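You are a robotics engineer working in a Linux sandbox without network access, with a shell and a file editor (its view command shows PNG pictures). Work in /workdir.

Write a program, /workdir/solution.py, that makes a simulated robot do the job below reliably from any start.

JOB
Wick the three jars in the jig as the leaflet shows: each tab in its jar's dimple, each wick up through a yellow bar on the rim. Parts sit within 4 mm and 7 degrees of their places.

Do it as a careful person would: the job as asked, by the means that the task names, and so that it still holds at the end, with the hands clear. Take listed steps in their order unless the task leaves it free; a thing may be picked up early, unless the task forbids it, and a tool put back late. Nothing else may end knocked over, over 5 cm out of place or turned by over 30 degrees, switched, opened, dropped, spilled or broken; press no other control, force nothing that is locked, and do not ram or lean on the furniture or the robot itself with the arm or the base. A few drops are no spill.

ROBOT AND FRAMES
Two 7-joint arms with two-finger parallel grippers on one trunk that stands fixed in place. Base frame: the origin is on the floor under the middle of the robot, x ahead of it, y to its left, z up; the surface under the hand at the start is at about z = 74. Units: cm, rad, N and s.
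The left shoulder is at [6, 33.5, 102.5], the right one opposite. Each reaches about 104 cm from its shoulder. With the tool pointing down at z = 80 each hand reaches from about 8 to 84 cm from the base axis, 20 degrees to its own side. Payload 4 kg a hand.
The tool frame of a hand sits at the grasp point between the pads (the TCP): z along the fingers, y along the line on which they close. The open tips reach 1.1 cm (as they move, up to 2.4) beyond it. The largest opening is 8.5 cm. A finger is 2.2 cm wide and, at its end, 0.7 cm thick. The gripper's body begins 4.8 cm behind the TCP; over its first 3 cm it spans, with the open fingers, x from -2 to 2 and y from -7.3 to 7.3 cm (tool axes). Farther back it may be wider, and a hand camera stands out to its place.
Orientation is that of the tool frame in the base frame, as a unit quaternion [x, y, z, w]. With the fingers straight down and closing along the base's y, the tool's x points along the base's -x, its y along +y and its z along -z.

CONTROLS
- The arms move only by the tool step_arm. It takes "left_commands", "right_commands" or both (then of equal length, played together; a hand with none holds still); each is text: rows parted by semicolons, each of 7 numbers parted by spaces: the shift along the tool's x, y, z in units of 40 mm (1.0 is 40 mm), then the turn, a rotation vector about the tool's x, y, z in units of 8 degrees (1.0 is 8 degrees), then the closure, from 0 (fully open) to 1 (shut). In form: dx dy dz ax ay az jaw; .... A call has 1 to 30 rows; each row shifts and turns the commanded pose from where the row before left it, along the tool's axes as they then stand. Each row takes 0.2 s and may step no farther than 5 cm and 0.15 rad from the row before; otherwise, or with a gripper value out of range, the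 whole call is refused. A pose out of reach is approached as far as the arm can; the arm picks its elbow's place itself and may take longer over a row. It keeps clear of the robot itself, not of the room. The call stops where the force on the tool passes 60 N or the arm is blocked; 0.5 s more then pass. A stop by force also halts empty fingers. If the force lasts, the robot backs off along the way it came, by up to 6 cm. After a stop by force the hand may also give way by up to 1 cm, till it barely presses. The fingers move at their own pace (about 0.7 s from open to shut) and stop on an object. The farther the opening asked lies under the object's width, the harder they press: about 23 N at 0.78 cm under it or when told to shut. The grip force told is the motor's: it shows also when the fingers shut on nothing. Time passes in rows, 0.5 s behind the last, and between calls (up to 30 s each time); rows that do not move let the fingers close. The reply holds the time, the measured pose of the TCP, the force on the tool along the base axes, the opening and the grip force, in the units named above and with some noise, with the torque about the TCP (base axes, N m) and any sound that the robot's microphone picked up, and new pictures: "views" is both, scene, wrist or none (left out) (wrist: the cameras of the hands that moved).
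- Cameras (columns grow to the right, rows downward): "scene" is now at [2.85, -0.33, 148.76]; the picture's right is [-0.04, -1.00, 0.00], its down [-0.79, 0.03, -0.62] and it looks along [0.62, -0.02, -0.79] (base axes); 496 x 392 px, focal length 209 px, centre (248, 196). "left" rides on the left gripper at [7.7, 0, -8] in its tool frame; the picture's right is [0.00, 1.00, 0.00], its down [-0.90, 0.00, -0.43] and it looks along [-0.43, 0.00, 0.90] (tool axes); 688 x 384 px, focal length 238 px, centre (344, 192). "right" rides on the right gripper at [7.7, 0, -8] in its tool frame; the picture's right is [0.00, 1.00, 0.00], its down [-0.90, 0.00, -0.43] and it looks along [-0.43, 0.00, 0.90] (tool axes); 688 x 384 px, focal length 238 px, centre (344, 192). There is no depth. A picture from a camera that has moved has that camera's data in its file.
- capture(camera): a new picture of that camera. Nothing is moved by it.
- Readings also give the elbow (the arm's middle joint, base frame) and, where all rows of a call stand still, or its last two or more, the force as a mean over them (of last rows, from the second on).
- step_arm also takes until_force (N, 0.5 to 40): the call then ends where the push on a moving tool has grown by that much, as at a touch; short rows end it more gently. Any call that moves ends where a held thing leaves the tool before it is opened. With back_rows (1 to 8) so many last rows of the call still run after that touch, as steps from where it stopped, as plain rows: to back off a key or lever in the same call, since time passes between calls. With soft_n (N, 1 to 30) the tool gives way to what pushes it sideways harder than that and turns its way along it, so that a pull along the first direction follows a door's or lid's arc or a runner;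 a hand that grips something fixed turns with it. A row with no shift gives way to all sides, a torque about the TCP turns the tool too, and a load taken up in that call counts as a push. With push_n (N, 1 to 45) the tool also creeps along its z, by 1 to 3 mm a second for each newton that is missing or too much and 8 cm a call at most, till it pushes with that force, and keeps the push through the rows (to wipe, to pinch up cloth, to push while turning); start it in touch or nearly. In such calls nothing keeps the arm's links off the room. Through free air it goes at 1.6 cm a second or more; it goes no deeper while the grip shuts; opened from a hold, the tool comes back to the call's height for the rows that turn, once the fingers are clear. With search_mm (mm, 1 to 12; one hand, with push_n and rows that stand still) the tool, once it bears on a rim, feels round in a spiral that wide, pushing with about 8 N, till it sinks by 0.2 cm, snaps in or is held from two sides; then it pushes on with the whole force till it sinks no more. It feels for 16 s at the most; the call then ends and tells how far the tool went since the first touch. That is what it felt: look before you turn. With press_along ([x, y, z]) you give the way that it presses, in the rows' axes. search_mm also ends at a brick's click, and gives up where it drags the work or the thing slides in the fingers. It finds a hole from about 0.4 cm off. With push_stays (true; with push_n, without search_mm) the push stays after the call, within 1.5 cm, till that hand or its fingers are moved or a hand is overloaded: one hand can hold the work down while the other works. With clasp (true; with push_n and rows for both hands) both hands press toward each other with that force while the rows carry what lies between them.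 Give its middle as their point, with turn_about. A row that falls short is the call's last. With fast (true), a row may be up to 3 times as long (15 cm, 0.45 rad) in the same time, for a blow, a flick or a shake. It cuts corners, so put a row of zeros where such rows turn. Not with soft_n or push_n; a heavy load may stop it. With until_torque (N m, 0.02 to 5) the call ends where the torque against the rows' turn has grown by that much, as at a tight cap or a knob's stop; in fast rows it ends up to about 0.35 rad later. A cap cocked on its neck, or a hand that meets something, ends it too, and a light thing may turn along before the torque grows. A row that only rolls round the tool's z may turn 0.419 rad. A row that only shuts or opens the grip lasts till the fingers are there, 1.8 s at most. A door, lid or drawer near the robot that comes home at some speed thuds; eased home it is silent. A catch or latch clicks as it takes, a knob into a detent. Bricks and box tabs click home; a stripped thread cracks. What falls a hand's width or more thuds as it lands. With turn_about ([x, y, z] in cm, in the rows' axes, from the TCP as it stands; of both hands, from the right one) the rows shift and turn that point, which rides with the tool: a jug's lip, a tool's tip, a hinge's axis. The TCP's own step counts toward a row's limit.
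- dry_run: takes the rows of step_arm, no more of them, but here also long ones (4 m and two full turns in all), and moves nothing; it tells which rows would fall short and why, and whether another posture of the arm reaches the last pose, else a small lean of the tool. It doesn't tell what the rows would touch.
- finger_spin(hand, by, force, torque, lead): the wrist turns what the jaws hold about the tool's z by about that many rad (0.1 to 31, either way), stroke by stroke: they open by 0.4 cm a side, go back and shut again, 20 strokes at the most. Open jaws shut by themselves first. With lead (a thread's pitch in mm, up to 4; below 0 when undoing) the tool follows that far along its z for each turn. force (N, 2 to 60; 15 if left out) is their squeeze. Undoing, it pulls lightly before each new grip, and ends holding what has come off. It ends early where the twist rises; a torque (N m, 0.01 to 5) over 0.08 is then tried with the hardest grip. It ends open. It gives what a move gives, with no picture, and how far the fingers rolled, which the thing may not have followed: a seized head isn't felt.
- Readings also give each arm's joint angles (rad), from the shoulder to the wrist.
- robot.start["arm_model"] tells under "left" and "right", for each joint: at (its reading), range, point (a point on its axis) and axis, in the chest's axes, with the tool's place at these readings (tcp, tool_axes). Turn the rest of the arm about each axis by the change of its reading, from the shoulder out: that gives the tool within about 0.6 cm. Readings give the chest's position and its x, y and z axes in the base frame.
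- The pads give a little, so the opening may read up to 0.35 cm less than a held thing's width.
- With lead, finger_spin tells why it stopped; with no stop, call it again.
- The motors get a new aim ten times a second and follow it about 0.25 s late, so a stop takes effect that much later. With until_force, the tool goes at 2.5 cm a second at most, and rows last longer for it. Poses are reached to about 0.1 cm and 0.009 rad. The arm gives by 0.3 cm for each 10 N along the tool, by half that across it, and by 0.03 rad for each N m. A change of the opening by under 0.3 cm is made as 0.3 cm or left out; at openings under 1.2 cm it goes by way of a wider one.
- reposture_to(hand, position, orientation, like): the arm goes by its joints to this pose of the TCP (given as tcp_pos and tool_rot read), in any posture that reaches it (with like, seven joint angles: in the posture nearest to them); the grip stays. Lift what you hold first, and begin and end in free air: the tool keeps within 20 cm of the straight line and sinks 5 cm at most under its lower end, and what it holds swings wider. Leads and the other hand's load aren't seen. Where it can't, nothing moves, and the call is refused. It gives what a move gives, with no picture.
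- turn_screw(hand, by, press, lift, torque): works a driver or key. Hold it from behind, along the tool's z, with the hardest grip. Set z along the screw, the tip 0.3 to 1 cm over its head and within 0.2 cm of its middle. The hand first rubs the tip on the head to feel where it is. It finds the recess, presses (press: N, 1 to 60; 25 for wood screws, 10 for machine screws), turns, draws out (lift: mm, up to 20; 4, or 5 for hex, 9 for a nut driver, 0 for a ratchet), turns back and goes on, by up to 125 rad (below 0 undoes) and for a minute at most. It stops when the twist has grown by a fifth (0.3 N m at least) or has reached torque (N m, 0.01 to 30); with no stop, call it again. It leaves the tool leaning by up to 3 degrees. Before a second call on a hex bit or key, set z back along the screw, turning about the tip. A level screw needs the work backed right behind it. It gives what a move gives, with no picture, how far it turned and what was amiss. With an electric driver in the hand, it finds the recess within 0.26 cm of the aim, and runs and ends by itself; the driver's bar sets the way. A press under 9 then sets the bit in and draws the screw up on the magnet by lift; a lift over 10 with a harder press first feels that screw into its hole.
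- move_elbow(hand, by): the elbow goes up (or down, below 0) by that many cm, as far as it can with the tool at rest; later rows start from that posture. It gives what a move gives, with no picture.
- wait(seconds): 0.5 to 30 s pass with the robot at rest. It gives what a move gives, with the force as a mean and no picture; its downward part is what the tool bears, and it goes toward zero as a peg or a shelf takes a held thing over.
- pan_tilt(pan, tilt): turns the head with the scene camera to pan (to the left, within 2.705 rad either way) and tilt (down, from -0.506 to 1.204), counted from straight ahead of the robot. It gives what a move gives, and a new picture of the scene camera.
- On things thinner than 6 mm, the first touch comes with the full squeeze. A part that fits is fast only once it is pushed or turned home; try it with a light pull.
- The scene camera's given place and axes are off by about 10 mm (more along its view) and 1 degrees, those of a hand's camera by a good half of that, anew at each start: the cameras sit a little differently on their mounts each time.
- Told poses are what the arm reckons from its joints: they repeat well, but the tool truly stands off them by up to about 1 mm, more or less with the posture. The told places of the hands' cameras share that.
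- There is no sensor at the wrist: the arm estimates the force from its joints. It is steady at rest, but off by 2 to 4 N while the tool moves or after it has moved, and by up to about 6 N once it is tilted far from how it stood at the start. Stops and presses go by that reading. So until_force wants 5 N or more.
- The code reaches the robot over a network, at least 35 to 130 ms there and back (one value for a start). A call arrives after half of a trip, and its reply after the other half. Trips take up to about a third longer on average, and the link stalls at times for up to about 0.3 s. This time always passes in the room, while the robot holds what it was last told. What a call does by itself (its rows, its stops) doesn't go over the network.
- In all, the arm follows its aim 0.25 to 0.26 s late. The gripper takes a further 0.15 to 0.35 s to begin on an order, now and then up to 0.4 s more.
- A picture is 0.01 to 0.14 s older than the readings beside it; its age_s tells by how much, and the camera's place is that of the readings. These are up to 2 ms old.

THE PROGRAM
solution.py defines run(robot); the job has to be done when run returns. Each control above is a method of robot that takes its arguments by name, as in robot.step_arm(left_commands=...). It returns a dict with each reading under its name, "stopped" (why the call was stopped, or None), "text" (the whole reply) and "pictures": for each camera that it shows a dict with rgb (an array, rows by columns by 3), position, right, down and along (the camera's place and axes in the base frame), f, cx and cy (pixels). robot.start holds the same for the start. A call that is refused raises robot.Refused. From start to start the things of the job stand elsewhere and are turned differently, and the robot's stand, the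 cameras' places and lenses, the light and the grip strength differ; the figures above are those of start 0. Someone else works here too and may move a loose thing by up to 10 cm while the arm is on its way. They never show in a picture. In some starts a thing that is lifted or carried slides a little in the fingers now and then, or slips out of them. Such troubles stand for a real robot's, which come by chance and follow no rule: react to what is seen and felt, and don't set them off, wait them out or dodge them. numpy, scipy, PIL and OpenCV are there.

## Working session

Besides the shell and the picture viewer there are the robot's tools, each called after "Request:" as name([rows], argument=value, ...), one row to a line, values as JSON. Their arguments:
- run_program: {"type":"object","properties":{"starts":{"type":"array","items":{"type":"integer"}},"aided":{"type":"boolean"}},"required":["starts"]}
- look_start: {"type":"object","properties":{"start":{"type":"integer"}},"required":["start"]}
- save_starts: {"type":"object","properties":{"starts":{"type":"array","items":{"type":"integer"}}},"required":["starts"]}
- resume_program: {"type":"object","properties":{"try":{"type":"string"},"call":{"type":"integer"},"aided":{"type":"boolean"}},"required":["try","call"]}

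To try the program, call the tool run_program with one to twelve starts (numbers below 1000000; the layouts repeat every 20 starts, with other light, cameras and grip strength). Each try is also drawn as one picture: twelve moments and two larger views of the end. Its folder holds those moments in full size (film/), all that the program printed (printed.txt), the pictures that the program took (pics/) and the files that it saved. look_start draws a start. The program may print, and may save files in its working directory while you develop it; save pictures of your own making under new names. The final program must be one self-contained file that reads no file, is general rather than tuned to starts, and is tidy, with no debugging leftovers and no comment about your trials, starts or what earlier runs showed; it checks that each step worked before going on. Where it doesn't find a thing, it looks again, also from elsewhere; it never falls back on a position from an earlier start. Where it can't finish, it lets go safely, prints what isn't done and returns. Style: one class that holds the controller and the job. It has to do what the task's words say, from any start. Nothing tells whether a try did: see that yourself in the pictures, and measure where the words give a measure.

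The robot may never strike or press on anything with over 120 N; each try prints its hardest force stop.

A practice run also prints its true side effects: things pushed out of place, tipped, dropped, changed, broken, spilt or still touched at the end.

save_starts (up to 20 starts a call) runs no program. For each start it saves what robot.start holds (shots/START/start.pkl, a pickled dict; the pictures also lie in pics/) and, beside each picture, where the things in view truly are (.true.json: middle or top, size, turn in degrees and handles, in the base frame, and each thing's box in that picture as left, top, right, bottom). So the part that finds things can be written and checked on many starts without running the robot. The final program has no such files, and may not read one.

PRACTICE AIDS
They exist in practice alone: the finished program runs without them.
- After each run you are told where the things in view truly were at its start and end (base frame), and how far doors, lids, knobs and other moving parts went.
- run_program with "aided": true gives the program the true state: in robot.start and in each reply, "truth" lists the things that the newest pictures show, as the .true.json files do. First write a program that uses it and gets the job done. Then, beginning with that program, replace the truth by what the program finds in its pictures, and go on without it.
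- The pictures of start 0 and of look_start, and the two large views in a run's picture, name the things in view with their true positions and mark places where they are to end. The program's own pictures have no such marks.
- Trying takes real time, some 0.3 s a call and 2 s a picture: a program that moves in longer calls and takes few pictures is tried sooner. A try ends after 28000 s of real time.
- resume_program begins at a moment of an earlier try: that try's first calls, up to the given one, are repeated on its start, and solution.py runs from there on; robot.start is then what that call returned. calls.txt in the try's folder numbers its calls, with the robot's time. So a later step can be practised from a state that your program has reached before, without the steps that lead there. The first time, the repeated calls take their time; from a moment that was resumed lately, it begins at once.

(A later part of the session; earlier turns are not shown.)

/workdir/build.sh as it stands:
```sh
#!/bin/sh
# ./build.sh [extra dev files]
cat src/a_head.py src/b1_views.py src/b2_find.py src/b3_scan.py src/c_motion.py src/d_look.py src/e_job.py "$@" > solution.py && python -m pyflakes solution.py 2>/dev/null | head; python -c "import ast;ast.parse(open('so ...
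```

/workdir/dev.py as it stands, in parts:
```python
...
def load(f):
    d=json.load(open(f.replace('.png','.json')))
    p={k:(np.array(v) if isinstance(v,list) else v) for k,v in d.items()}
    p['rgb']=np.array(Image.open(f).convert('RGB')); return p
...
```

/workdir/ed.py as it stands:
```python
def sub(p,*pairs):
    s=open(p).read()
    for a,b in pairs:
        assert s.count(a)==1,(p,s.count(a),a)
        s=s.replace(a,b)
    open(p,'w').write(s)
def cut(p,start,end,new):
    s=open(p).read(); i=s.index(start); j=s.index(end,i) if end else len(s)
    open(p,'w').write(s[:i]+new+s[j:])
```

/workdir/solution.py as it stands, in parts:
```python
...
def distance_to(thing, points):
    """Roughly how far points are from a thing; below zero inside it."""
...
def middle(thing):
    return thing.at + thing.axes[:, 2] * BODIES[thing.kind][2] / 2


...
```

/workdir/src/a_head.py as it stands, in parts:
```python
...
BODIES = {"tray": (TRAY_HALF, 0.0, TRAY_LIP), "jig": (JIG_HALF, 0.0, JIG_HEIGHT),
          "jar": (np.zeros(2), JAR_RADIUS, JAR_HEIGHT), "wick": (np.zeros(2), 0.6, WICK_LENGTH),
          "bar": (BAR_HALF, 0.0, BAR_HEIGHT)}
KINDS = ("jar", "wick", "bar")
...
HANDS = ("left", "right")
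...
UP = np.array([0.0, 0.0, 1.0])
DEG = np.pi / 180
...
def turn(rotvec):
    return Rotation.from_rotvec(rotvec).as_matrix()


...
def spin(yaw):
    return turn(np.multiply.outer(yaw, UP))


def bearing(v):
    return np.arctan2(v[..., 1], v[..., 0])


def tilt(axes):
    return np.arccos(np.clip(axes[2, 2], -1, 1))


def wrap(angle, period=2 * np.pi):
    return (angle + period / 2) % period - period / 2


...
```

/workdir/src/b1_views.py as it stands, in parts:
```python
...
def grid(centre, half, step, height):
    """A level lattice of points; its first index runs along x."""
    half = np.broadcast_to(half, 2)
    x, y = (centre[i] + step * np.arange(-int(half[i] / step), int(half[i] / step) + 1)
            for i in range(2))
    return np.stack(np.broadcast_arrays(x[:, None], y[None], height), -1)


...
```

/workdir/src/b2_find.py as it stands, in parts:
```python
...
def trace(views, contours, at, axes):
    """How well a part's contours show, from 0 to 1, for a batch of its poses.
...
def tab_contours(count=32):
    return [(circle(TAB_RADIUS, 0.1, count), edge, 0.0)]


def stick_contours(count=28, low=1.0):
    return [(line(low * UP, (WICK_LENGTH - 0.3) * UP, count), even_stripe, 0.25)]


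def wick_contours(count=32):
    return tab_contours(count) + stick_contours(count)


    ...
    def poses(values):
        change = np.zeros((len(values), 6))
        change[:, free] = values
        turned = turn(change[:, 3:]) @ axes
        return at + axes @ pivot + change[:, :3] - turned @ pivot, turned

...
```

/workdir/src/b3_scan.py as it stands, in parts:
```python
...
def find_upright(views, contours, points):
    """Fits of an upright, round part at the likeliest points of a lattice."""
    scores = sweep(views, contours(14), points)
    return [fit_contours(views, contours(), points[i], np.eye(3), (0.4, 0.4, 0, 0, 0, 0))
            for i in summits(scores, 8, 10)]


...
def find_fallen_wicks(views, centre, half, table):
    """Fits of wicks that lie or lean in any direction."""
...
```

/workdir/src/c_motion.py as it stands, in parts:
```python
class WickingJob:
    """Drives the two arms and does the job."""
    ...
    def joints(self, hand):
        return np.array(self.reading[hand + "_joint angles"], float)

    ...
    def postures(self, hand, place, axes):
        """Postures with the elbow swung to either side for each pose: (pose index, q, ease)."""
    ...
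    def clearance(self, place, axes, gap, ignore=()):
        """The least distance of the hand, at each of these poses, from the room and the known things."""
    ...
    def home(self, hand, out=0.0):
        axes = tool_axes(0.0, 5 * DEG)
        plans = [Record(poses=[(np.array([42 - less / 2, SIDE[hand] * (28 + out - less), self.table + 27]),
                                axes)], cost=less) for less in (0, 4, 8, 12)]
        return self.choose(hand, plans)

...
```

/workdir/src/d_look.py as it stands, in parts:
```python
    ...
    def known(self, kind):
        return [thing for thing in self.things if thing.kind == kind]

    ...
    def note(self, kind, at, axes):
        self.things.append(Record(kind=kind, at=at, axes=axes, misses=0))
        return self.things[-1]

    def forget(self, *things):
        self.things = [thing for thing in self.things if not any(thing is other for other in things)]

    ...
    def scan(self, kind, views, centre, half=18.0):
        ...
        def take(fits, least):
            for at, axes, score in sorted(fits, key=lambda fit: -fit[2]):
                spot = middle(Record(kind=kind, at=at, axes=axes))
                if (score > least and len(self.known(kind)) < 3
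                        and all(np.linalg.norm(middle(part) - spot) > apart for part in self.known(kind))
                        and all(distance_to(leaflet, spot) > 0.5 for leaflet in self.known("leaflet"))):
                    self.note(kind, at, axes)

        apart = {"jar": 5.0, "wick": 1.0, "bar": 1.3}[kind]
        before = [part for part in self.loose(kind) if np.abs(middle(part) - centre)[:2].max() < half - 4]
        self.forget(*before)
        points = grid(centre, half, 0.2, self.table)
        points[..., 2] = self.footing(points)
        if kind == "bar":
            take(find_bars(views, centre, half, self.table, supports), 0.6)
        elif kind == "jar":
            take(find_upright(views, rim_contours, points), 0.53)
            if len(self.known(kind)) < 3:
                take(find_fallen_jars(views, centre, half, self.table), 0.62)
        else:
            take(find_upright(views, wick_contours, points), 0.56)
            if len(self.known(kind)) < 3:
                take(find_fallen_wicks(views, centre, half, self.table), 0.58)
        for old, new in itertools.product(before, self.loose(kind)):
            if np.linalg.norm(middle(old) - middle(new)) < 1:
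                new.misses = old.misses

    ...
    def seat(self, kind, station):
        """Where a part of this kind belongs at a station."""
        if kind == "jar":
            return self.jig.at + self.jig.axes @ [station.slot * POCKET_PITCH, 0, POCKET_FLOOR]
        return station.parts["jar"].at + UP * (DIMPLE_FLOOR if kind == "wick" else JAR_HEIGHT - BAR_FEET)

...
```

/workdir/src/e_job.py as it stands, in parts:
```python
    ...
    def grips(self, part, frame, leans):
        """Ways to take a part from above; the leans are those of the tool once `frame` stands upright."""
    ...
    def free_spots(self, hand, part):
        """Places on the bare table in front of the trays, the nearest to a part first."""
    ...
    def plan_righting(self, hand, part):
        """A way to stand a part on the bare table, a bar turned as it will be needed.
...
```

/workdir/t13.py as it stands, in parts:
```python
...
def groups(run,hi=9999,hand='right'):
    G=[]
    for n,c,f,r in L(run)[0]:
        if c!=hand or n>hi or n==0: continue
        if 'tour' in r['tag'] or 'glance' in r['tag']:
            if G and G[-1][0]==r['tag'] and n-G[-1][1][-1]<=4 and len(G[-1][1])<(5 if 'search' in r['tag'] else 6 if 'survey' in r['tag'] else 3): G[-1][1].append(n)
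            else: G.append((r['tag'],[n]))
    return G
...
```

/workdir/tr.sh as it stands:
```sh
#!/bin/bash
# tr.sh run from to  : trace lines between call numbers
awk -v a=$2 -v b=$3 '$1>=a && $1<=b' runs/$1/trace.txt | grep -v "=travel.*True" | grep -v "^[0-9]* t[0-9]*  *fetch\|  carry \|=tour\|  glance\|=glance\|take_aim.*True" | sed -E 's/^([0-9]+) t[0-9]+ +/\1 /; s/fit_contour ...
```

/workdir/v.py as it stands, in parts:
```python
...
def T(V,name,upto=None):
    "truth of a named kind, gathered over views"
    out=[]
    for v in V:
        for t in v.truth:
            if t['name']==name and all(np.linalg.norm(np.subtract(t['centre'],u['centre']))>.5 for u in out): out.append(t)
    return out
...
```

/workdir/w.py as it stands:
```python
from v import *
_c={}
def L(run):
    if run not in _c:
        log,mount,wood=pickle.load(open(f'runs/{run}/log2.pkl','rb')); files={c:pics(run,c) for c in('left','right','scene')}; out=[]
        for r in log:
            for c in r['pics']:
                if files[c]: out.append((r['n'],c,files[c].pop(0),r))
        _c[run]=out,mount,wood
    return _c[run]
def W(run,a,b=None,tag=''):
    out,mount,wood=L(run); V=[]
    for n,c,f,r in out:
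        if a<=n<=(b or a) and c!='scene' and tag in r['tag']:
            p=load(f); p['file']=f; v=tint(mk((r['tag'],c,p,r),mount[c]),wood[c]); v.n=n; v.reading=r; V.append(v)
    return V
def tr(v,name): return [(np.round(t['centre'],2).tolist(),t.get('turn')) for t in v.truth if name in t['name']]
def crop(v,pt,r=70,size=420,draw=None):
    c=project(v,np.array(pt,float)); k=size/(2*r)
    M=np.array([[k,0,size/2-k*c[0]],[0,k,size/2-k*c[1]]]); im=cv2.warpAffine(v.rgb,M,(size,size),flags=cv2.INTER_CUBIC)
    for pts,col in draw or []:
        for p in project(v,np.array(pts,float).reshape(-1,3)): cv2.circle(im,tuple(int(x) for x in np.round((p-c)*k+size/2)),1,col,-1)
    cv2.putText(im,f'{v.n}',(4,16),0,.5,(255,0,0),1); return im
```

```bash
cd /workdir && cat > t14.py <<'E'
from w import *
from t13 import groups
import sys,collections
R=collections.defaultdict(list)
for run,hi in [(r,int(h)) for r,h in (a.split(':') for a in sys.argv[1:])]:
    for k,(tag,ns) in enumerate(groups(run,hi)):
        if len(ns)<4 or (k>0 and k%2): continue
        V=W(run,ns[0],ns[-1]); c=np.mean([v.place for v in V],0)*[1,1,0]+74*UP
        Tw=T(V,'tabbed wick'); P=grid(c,18,.2,74.)
        for nm,h,half in (('wick tray',74.4,(12.5,11)),('jar jig',76.6,(13.5,4.75))):
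            for t in T(V,nm): P[(np.abs((P-t['centre'])@spin(t['yaw']*DEG))[...,:2]<half).all(-1),2]=h
        for t in T(V,'candle jar'): P[np.linalg.norm((P-t['centre'])[...,:2],axis=-1)<2,2]=76.
        for nm,F in (('up',find_upright(V,wick_contours,P)),('fallen',find_fallen_wicks(V,c,18,74.))):
            for a,A,s in F:
                d=min([np.linalg.norm(a+4.3*A[:,2]-t['centre']) for t in Tw]+[9]); st,tb=(trace(V,C,a[None],A)[0] for C in (stick_contours(),tab_contours()))
                if d<.5: R[nm,'true','jar' if a[2]>75.3 else 'tray'].append((s,st,tb))
                elif d>1.2:
                    R[nm,'false',''].append((s,st,tb))
                    if s>.5: print(run,ns[0],nm,np.round(a,1),round(tilt(A)/DEG),np.round((s,st,tb,d),2))
for k,a in sorted(R.items()): a=np.array(a); print(k,len(a),'min',np.round(a.min(0),2),'p10',np.round(np.percentile(a,10,0),2),'max',np.round(a.max(0),2))
E
time python3 t14.py 009_start8:420 009_start13:330 009_start17:200 009_start5:484
```

```text
009_start8 302 fallen [53.9  9.4 85.6] 178 [0.53 0.67 0.35 1.22]
009_start13 314 fallen [72.3  2.6 77.1] 0 [0.51 0.68 0.37 1.33]
('fallen', 'false', '') 109 min [ 0.22 -0.08  0.27] p10 [0.28 0.08 0.31] max [0.53 0.68 0.62]
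('fallen', 'true', 'jar') 14 min [0.38 0.36 0.31] p10 [0.48 0.55 0.41] max [0.62 0.77 0.52]
('fallen', 'true', 'tray') 13 min [0.78 0.81 0.75] p10 [0.79 0.82 0.76] max [0.85 0.89 0.81]
('up', 'false', '') 106 min [ 0.24 -0.08  0.22] p10 [0.29 0.01 0.36] max [0.49 0.45 0.7 ]
('up', 'true', 'jar') 22 min [0.38 0.3  0.33] p10 [0.44 0.42 0.41] max [0.62 0.77 0.51]
('up', 'true', 'tray') 12 min [0.77 0.8  0.75] p10 [0.78 0.81 0.75] max [0.85 0.89 0.81]
real	0m32.082s
user	0m31.096s
sys	0m1.489s
```

```bash
cd /workdir && python3 - <<'E'
from ed import *
sub('src/b2_find.py',("def wick_contours(count=32):\n    return tab_contours(count) + stick_contours(count)","def wick_contours(count=40):\n    return tab_contours(count // 2) + stick_contours(count)"))
sub('src/d_look.py',("all(np.linalg.norm(middle(part) - spot) > apart for part in self.known(kind))","all(distance_to(part, spot) > apart for part in self.known(kind))"),
('apart = {"jar": 5.0, "wick": 1.0, "bar": 1.3}[kind]','apart = {"jar": 2.2, "wick": 0.5, "bar": 0.4}[kind]'),
("wick_contours, points), 0.56)","wick_contours, points), 0.5)"),("half, self.table), 0.58)","half, self.table), 0.56)"))
E
./build.sh src/z_log.py && python3 -c "
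import ast;ast.parse(open('solution.py').read())" && python3 -m pyflakes solution.py 2>&1 | head
```

```text
1601 solution.py
python3.13: No module named pyflakes
```

Request:
run_program(starts=[8,13,17,7], aided=true)

```text
start 8: the program ran to its end; ended at 494 s after 297 calls; force stops 0; side effects: none; picture: runs/010_start8/film.png
truly, at the start (base frame, cm): jar jig middle [53.9, 9.5, 75.3], turned -156.0 degrees; candle jar middle [57.3, 32.9, 77.3], turned -65.0 degrees; tabbed wick middle [68.3, -15.0, 78.7], turned -90.0 degrees; centring bar middle [59.0, -18.6, 75.1], turned 43.0 degrees; candle jar middle [59.3, 44.2, 77.3], turned -18.0 degrees; tabbed wick middle [68.3, -22.0, 78.7], turned -90.0 degrees; centring bar middle [49.1, -24.9, 74.8], turned -91.0 degrees; candle jar middle [69.9, 38.1, 77.3], turned -93.0 degrees; tabbed wick middle [68.3, -29.0, 78.7], turned -90.0 degrees; centring bar middle [58.8, -28.5, 75.1], turned 7.0 degrees; jar tray middle [64.9, 38.9, 74.6], turned -93.0 degrees; wick tray middle [62.8, -22.0, 74.6], turned -90.0 degrees
truly, at the end (base frame, cm): jar jig middle [53.9, 9.5, 75.3], turned -156.0 degrees; candle jar middle [46.1, 6.1, 78.1], turned -102.0 degrees; tabbed wick middle [61.7, 12.9, 80.1], turned -67.0 degrees; centring bar middle [61.7, 12.8, 81.3], turned 113.0 degrees; candle jar middle [53.9, 9.6, 78.1], turned -55.0 degrees; tabbed wick middle [54.0, 9.6, 80.1], turned -37.0 degrees; centring bar middle [49.1, -24.9, 74.8], turned -91.0 degrees; candle jar middle [61.7, 13.0, 78.1], turned -129.0 degrees; tabbed wick middle [46.2, 6.1, 80.1], turned -37.0 degrees; centring bar middle [54.0, 9.6, 81.3], turned 113.0 degrees; wick tray middle [62.8, -22.0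, 74.6], turned -90.0 degrees; jar tray middle [64.9, 38.9, 74.6], turned -93.0 degrees
70 t150   !=fetch False
71 t151   !search left jar [69.89 38.18 77.30]
83 t179  !=carry False
83 t179 !=tackle False
282 t467 !=tackle False
289 t478 !=tackle False
Not done: the bar at the near pocket.

start 13: the program ran to its end; ended at 453 s after 291 calls; force stops 0; side effects: none; picture: runs/010_start13/film.png
truly, at the start (base frame, cm): jar jig middle [64.3, 0.6, 75.3], turned -164.0 degrees; candle jar middle [56.7, 33.0, 77.3], turned 119.0 degrees; tabbed wick middle [68.3, -15.0, 78.7], turned -90.0 degrees; centring bar middle [45.6, -15.5, 74.7], turned -54.0 degrees; candle jar middle [60.1, 48.4, 77.3], turned 159.0 degrees; tabbed wick middle [68.3, -22.0, 78.7], turned -90.0 degrees; centring bar middle [56.2, -20.0, 75.1], turned 2.0 degrees; candle jar middle [69.6, 38.1, 77.3], turned -93.0 degrees; tabbed wick middle [68.3, -29.0, 78.7], turned -90.0 degrees; centring bar middle [58.5, -26.8, 75.1], turned 168.0 degrees; wick tray middle [62.8, -22.0, 74.6], turned -90.0 degrees; jar tray middle [64.6, 38.9, 74.6], turned -93.0 degrees; wicking leaflet middle [89.8, 8.0, 87.3], turned -90.0 degrees
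truly, at the end (base frame, cm): jar jig middle [64.3, 0.6, 75.3], turned -164.0 degrees; candle jar middle [56.2, -1.7, 78.1], turned 76.0 degrees; tabbed wick middle [72.4, 2.9, 80.1], turned -74.0 degrees; centring bar middle [56.2, -1.7, 81.3], turned -74.0 degrees; candle jar middle [72.5, 3.0, 78.1], turned 86.0 degrees; tabbed wick middle [64.2, 0.7, 80.1], turned -74.0 degrees; centring bar middle [64.3, 0.6, 81.3], turned -73.0 degrees; candle jar middle [64.3, 0.7, 78.1], turned -137.0 degrees; tabbed wick middle [56.2, -1.7, 80.1], turned -44.0 degrees; centring bar middle [72.4, 2.9, 81.3], turned -74.0 degrees; wick tray middle [62.8, -22.0, 74.6], turned -90.0 degrees; jar tray middle [64.6, 38.9, 74.6], turned -93.0 degrees

start 17: the program ran to its end; ended at 548 s after 325 calls; force stops 0; side effects: none; picture: runs/010_start17/film.png
truly, at the start (base frame, cm): jar jig middle [63.4, 14.3, 75.3], turned 30.0 degrees; candle jar middle [59.6, 39.1, 77.3], turned -90.0 degrees; tabbed wick middle [67.7, -9.1, 78.7], turned -85.0 degrees; centring bar middle [48.0, -10.0, 74.8], turned 92.0 degrees; candle jar middle [60.3, 50.6, 77.3], turned -90.0 degrees; tabbed wick middle [68.2, -16.0, 78.7], turned -85.0 degrees; centring bar middle [58.7, -16.8, 75.1], turned 8.0 degrees; candle jar middle [68.8, 44.6, 77.3], turned -90.0 degrees; tabbed wick middle [68.8, -23.0, 78.7], turned -85.0 degrees; centring bar middle [54.1, -23.4, 75.1], turned 83.0 degrees; wick tray middle [62.7, -16.5, 74.6], turned -85.0 degrees; jar tray middle [63.8, 45.1, 74.6], turned -90.0 degrees; wicking leaflet middle [89.9, 16.7, 87.3], turned -91.0 degrees
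truly, at the end (base frame, cm): jar jig middle [63.4, 14.3, 75.3], turned 30.0 degrees; candle jar middle [56.0, 10.2, 78.1], turned -121.0 degrees; centring bar middle [55.9, 10.2, 81.3], turned 120.0 degrees; candle jar middle [70.9, 18.5, 78.1], turned -150.0 degrees; centring bar middle [70.9, 18.4, 81.3], turned 119.0 degrees; candle jar middle [63.4, 14.4, 78.1], turned -120.0 degrees; centring bar middle [63.4, 14.3, 81.3], turned -60.0 degrees; jar tray middle [63.8, 45.1, 74.6], turned -90.0 degrees; wick tray middle [62.7, -16.5, 74.6], turned -85.0 degrees
257 t415  !=plan_righting right bar[48.78 -10.01 74.80]t90y92 plan(w7.4 A-178 l-45 B-150 l45 to[45.00 -24.00 74.00] c3.6/10.2)
271 t445   !search right bar [44.98 -23.93 75.70]
283 t483  !=carry False
283 t483 !=tackle False

start 7: the program ran to its end; ended at 448 s after 292 calls; force stops 0; side effects: none; picture: runs/010_start7/film.png
truly, at the start (base frame, cm): jar jig middle [57.3, 11.8, 75.3], turned -15.0 degrees; candle jar middle [59.7, 32.9, 77.3], turned 64.0 degrees; tabbed wick middle [69.8, -15.9, 78.7], turned -97.0 degrees; centring bar middle [57.8, -15.8, 75.1], turned -132.0 degrees; candle jar middle [60.0, 42.4, 77.3], turned 63.0 degrees; tabbed wick middle [69.0, -22.9, 78.7], turned -97.0 degrees; centring bar middle [58.8, -23.9, 75.1], turned -21.0 degrees; candle jar middle [71.4, 34.4, 77.3], turned -88.0 degrees; tabbed wick middle [68.1, -29.8, 78.7], turned -97.0 degrees; centring bar middle [58.8, -28.2, 75.1], turned 0.0 degrees; wick tray middle [63.5, -22.2, 74.6], turned -97.0 degrees
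truly, at the end (base frame, cm): jar jig middle [57.3, 11.8, 75.3], turned -15.0 degrees; candle jar middle [65.5, 9.7, 78.1], turned 19.0 degrees; tabbed wick middle [57.3, 11.8, 80.1], turned -53.0 degrees; centring bar middle [49.2, 14.1, 81.3], turned -104.0 degrees; candle jar middle [57.3, 11.9, 78.1], turned 18.0 degrees; tabbed wick middle [49.1, 14.0, 80.1], turned -53.0 degrees; centring bar middle [57.2, 11.9, 81.3], turned 75.0 degrees; candle jar middle [49.2, 14.0, 78.1], turned -133.0 degrees; centring bar middle [65.4, 9.7, 81.3], turned 75.0 degrees; wick tray middle [63.5, -22.2, 74.6], turned -97.0 degrees; jar tray middle [66.4, 34.7, 74.6], turned -88.0 degrees
```

```bash
cd /workdir && cat > pl.py <<'E'
# offline planner harness: job(n) = WickingJob with the true layout of start n
import pickle,json,glob,time,numpy as np
exec(''.join(open(f'src/{f}.py').read() for f in 'a_head b1_views b2_find b3_scan c_motion d_look e_job'.split()))
def truth(n):
    out=[]
    for f in glob.glob(f'shots/{n}/**/*.true.json',recursive=True):
        d=json.load(open(f)); d=d if isinstance(d,list) else [v for v in d.values() if isinstance(v,list)][0]
        for t in d:
            c=t.get('centre') or t.get('middle')
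            if all(t['name']!=u['name'] or np.linalg.norm(np.subtract(c,u['centre']))>.5 for u in out): out.append(dict(t,centre=c))
    return out
def job(n,stage=0):
    j=WickingJob(Record(start=pickle.load(open(f'shots/{n}/start.pkl','rb')))); K={'candle jar':'jar','tabbed wick':'wick','centring bar':'bar','jar jig':'jig','jar tray':'tray','wick tray':'tray'}
    for t in truth(n):
        c=np.array(t['centre']); A=spin(t['yaw']*DEG)
        if t['name'] in K:
            k=K[t['name']]
            if t['tilt']>45: A=spin(np.pi/2)@turn([-np.pi/2,0,0]); A=A if A[0,2]<0 else spin(np.pi)@A
            if k=='jig': A=spin(wrap(t['yaw']*DEG,np.pi))
            p=j.note(k,c-A[:,2]*BODIES[k][2]/2,A)
            if k=='jig': j.jig=p
            if t['name']=='wick tray': j.wall=c[1]-31
        else: A=spin((t['yaw']+90)*DEG); j.note('leaflet',c*[1,1,0]+74*UP-10.1*A[:,0],A)
    for k in KINDS[:stage]:
        for s,p in zip(j.stations,j.known(k)): p.at=j.seat(k,s); p.axes=np.eye(3); s.parts[k]=p
    j.reading=dict(j.reading)
    for h in HANDS:
        for _ in range(2):
            pl=j.home(h,18. if h=='left' else 4.)
            if pl: j.reading[h+'_joint angles']=pl.posture
    return j
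def desc(x):
    if x is None: return None
    g=x.grip; b=x.poses[-1][1]; return f'w{g.width} A{bearing(np.cross(UP,g.axes[:,1]))/DEG:.0f} l{np.arctan2(g.axes[2,0],-g.axes[2,2])/DEG:.0f} B{bearing(np.cross(UP,b[:,1]))/DEG:.0f} l{np.arctan2(b[2,0],-b[2,2])/DEG:.0f} to{np.round(x.foot[:2])} c{x.cost:.1f}/{x.total:.1f}'
E
grep -n "plan_righting\|note bar\|note tray\|find_border" runs/010_start8/trace.txt | cut -c1-150; ./tr.sh 010_start8 62 71
cat > q.py <<'E'
from pl import *
j=job(8,2); b=[p for p in j.known('bar') if tilt(p.axes)>1][0]; print(b.at,b.axes.round(2),j.wall)
for p in j.known('bar'):
    if p is not b: j.forget(p)
for g in j.grips(b,b.axes,np.arange(-55,80,10)*DEG):
    r=[min(j.clearance(g.place[None],g.axes[None],gap,[b])[0] for gap in (g.gap,g.width))]
    i,q,e=j.postures('right',g.place[None],g.axes[None])
    if g.width>3: print(round(g.heading/DEG),g.width,'lean',round(np.arctan2(g.axes[2,0],-g.axes[2,2])/DEG),'hd',round(bearing(np.cross(UP,g.axes[:,1]))/DEG),g.place.round(1),np.round(r,2),e.max().round(2))
t=time.time(); print(desc(j.plan_righting('right',b)),time.time()-t, j.free_spots('right',b))
E
python3 q.py | awk 'NR<5 || NR%3==2'
```

```text
6:4 t18  =find_border ([62.75 -53.88 74.00] -1.56 0.70)
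7:4 t18  =find_border ([80.15 0.62 74.00] -0.13 0.81)
17:16 t47  =note tray tray[62.75 -22.00 74.00]t0y90
29:16 t47   =note bar bar[58.74 -28.57 74.40]t0y6
30:16 t47   =note bar bar[58.99 -18.61 74.40]t0y42
31:16 t47   =note bar bar[49.68 -24.98 74.80]t90y89
46:32 t88  =note tray tray[62.75 -20.12 74.00]t0y90
47:32 t88  =note tray tray[64.91 38.82 74.00]t0y87
368:282 t467  =plan_righting right bar[49.68 -24.98 74.80]t90y89 None
391:289 t478  =plan_righting right bar[49.68 -24.98 74.80]t90y89 None
65 =fc ([53.90 9.49 74.00] <t0.0y23.4> 0.62)
65 =fc ([46.07 6.05 75.20] <t0.2y-36.7> 0.64)
65 =jar_is_seated slot-1 True
65 =carry True
65 =tackle True
65 tackle jar slot0
65 =plan_seating left jar[69.83 38.06 74.40]t0y0 slot0 plan(w5.6 A60 l25 B23 l25 to[53.90 9.49 75.20] c0.0/0.7)
67 =fc ([69.89 38.18 74.40] 0.76)
70 =fc ([70.10 38.21 74.40] 0.35)
70 !=fetch False
71 !search left jar [69.89 38.18 77.30]
71 tour left [69.89 38.18 74.00]
[ 49.85 -24.9   74.8 ] [[ 0. -0. -1.]
 [ 1.  0.  0.]
 [ 0. -1.  0.]] -53.0
90 7.4 lean -65 hd 180 [ 48.9 -24.9  75.8] [-1.93] -0.79
90 7.4 lean -65 hd 180 [ 48.9 -24.9  76.2] [-1.76] -0.7
90 7.4 lean -55 hd 180 [ 48.8 -24.9  76.3] [-0.71] -0.45
90 7.4 lean -45 hd 180 [ 48.9 -24.9  76.4] [0.38] -0.28
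90 7.4 lean -35 hd 180 [ 48.9 -24.9  76.4] [1.17] 0.03
90 7.4 lean -25 hd 180 [ 48.9 -24.9  76.3] [1.34] 0.44
90 7.4 lean -15 hd 180 [ 48.8 -24.9  76.3] [1.57] 0.92
270 7.4 lean 35 hd 0 [ 48.9 -24.9  76.4] [1.17] 0.03
270 7.4 lean 45 hd 0 [ 48.9 -24.9  76.4] [1.14] -0.28
270 7.4 lean 55 hd 0 [ 48.8 -24.9  76.3] [1.17] -0.45
270 7.4 lean 65 hd 0 [ 48.9 -24.9  76.2] [0.95] -0.7
```

```bash
cd /workdir && cat build.sh && wc -l src/*.py && cat src/a_head.py
```

```text
#!/bin/sh
# ./build.sh [extra dev files]
cat src/a_head.py src/b1_views.py src/b2_find.py src/b3_scan.py src/c_motion.py src/d_look.py src/e_job.py "$@" > solution.py && python -m pyflakes solution.py 2>/dev/null | head; python -c "import ast;ast.parse(open('solution.py').read())"; wc -l solution.py
  133 src/a_head.py
  182 src/b1_views.py
  209 src/b2_find.py
  192 src/b3_scan.py
  228 src/c_motion.py
  268 src/d_look.py
  327 src/e_job.py
   62 src/z_log.py
 1601 total
"""Wick three candle jars: jars into the jig, wicks into the jars, bars over the wicks.

Lengths are in cm, angles in rad, places in the base frame unless a name says otherwise.
"""
import itertools
from types import SimpleNamespace as Record

import cv2
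import numpy as np
from scipy import ndimage
from scipy.spatial.transform import Rotation

# The parts.
TRAY_HALF, TRAY_FLOOR, TRAY_LIP = np.array([12.5, 11.0]), 0.4, 1.3
JIG_HALF, JIG_HEIGHT = np.array([13.5, 4.75]), 2.6
POCKET_PITCH, POCKET_FLOOR, POCKET_MOUTH = 8.5, 1.2, 3.0
JAR_RADIUS, JAR_HEIGHT, JAR_LABEL, DIMPLE_FLOOR = 2.8, 5.8, (1.67, 3.67), 0.6
WICK_LENGTH, WICK_WIDTH, TAB_RADIUS = 8.6, 0.3, 1.0
BAR_HALF, BAR_HEIGHT, BAR_FEET = np.array([3.7, 0.8]), 1.5, 0.5
LEAFLET_HALF, LEAFLET_HEIGHT, LEAFLET_SLOPE = 26.0, 27.0, 0.35
# Each body as half sizes of a rectangle, a radius around that, and a height.
BODIES = {"tray": (TRAY_HALF, 0.0, TRAY_LIP), "jig": (JIG_HALF, 0.0, JIG_HEIGHT),
          "jar": (np.zeros(2), JAR_RADIUS, JAR_HEIGHT), "wick": (np.zeros(2), 0.6, WICK_LENGTH),
          "bar": (BAR_HALF, 0.0, BAR_HEIGHT)}
KINDS = ("jar", "wick", "bar")

# The robot.
HANDS = ("left", "right")
HAND_FOR = {"jar": "left", "wick": "right", "bar": "right"}
SIDE = {"left": 1, "right": -1}
FULL_GAP = 8.5
CAMERA = np.array([7.7, 0.0, -8.0])
TRAVEL_HEIGHT = 17.5
TRIES = 8
# Views of a point for the left hand, mirrored for the right: heading and lean of the tool in
# degrees, and the camera's offset from the point.
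OVERVIEW = [(0, 25, (0, 0, 38))]
VANTAGES = [(0, 25, (0, 0, 32)), (70, 25, (7, -3, 28)), (110, 0, (-2, 8, 28)), (0, 42, (-7, 0, 28)),
            (-70, 10, (0, -9, 28))]
INSPECTION = [(0, 25, (-4, 11, 29)), (0, 30, (-11, 0, 29)), (0, 25, (-4, -11, 29))]
UP = np.array([0.0, 0.0, 1.0])
DEG = np.pi / 180


def unit(v):
    return v / np.linalg.norm(v, axis=-1, keepdims=True)


def turn(rotvec):
    return Rotation.from_rotvec(rotvec).as_matrix()


def rotvec(matrix):
    return Rotation.from_matrix(matrix).as_rotvec()


def level(angle):
    """The horizontal unit vector at this bearing."""
    return np.stack([np.cos(angle), np.sin(angle), np.zeros_like(angle)], -1)


def spin(yaw):
    return turn(np.multiply.outer(yaw, UP))


def bearing(v):
    return np.arctan2(v[..., 1], v[..., 0])


def tilt(axes):
    return np.arccos(np.clip(axes[2, 2], -1, 1))


def wrap(angle, period=2 * np.pi):
    return (angle + period / 2) % period - period / 2


def tool_axes(heading, lean):
    """Fingers down, leaning toward `heading`, with the camera on that side of the hand."""
    x = np.cos(lean) * level(heading) + np.sin(lean) * UP
    z = np.sin(lean) * level(heading) - np.cos(lean) * UP
    return np.stack([x, np.cross(z, x), z], -1)


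def tip_reach(gap):
    """How far the finger tips stand beyond the TCP; they swing on links of 5.7 cm."""
    return np.sqrt(5.7 ** 2 - (gap / 2 - 0.5) ** 2) - 3.3


def hand_hull(gap):
    """Points on the outside of fingers, body and camera, in the tool frame."""
    tip, half = tip_reach(gap), gap / 2
    knuckle = 4.6 + 0.32 * gap
    slabs = [(tip, 1.1, half, half + 0.7), (tip - 0.5, 1.1, half, half + 0.7),
             (tip - 1.1, 1.1, half, half + 1.35), (tip - 2.2, 1.1, half, half + 1.4),
             (tip - 3.7, 1.4, half, half + 2.0), (-4.8, 2.0, 0.0, knuckle - 0.8),
             (-6.3, 2.0, 0.0, knuckle), (-7.8, 3.8, 0.0, knuckle), (-10.5, 3.8, 0.0, 4.0),
             (-14.0, 4.6, 0.0, 4.6), (-20.0, 5.5, 0.0, 5.5), (-27.0, 6.0, 0.0, 6.0)]
    points = [(x, side * y, z) for z, wide, inner, outer in slabs for side in (-1, 1)
              for x in np.linspace(-wide, wide, 5)
              for y in np.linspace(inner, outer, 2 + int(outer - inner))]
    points += [(x, y, z) for x, z in ((5.5, -8.0), (7.7, -7.5), (9.8, -7.5), (10.5, -10.5))
               for y in np.linspace(-6.5, 6.5, 11)]
    return np.array(points)


def beside(thing, points):
    """Signed distance of points from a thing's outline, seen along its own z."""
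    half, radius, _ = BODIES[thing.kind]
    out = np.abs((points - thing.at) @ thing.axes[:, :2]) - half
    return np.linalg.norm(np.maximum(out, 0), axis=-1) + np.minimum(out.max(-1), 0) - radius


def distance_to(thing, points):
    """Roughly how far points are from a thing; below zero inside it."""
    x, y, z = np.moveaxis((points - thing.at) @ thing.axes, -1, 0)
    if thing.kind == "leaflet":
        return np.max([LEAFLET_SLOPE * z - x, np.abs(y) - LEAFLET_HALF, z - LEAFLET_HEIGHT], 0)
    out = beside(thing, points)
    if thing.kind == "tray":
        out = np.abs(out + 0.35) - 0.35
    return np.maximum(out, np.maximum(-z, z - BODIES[thing.kind][2]))


def middle(thing):
    return thing.at + thing.axes[:, 2] * BODIES[thing.kind][2] / 2


def heights(thing):
    """The heights of a thing's lowest and highest point."""
    half, radius, height = BODIES[thing.kind]
    reach = np.abs(thing.axes[2]) @ [*half, height / 2] + radius * np.sin(tilt(thing.axes))
    return middle(thing)[2] - reach, middle(thing)[2] + reach
```

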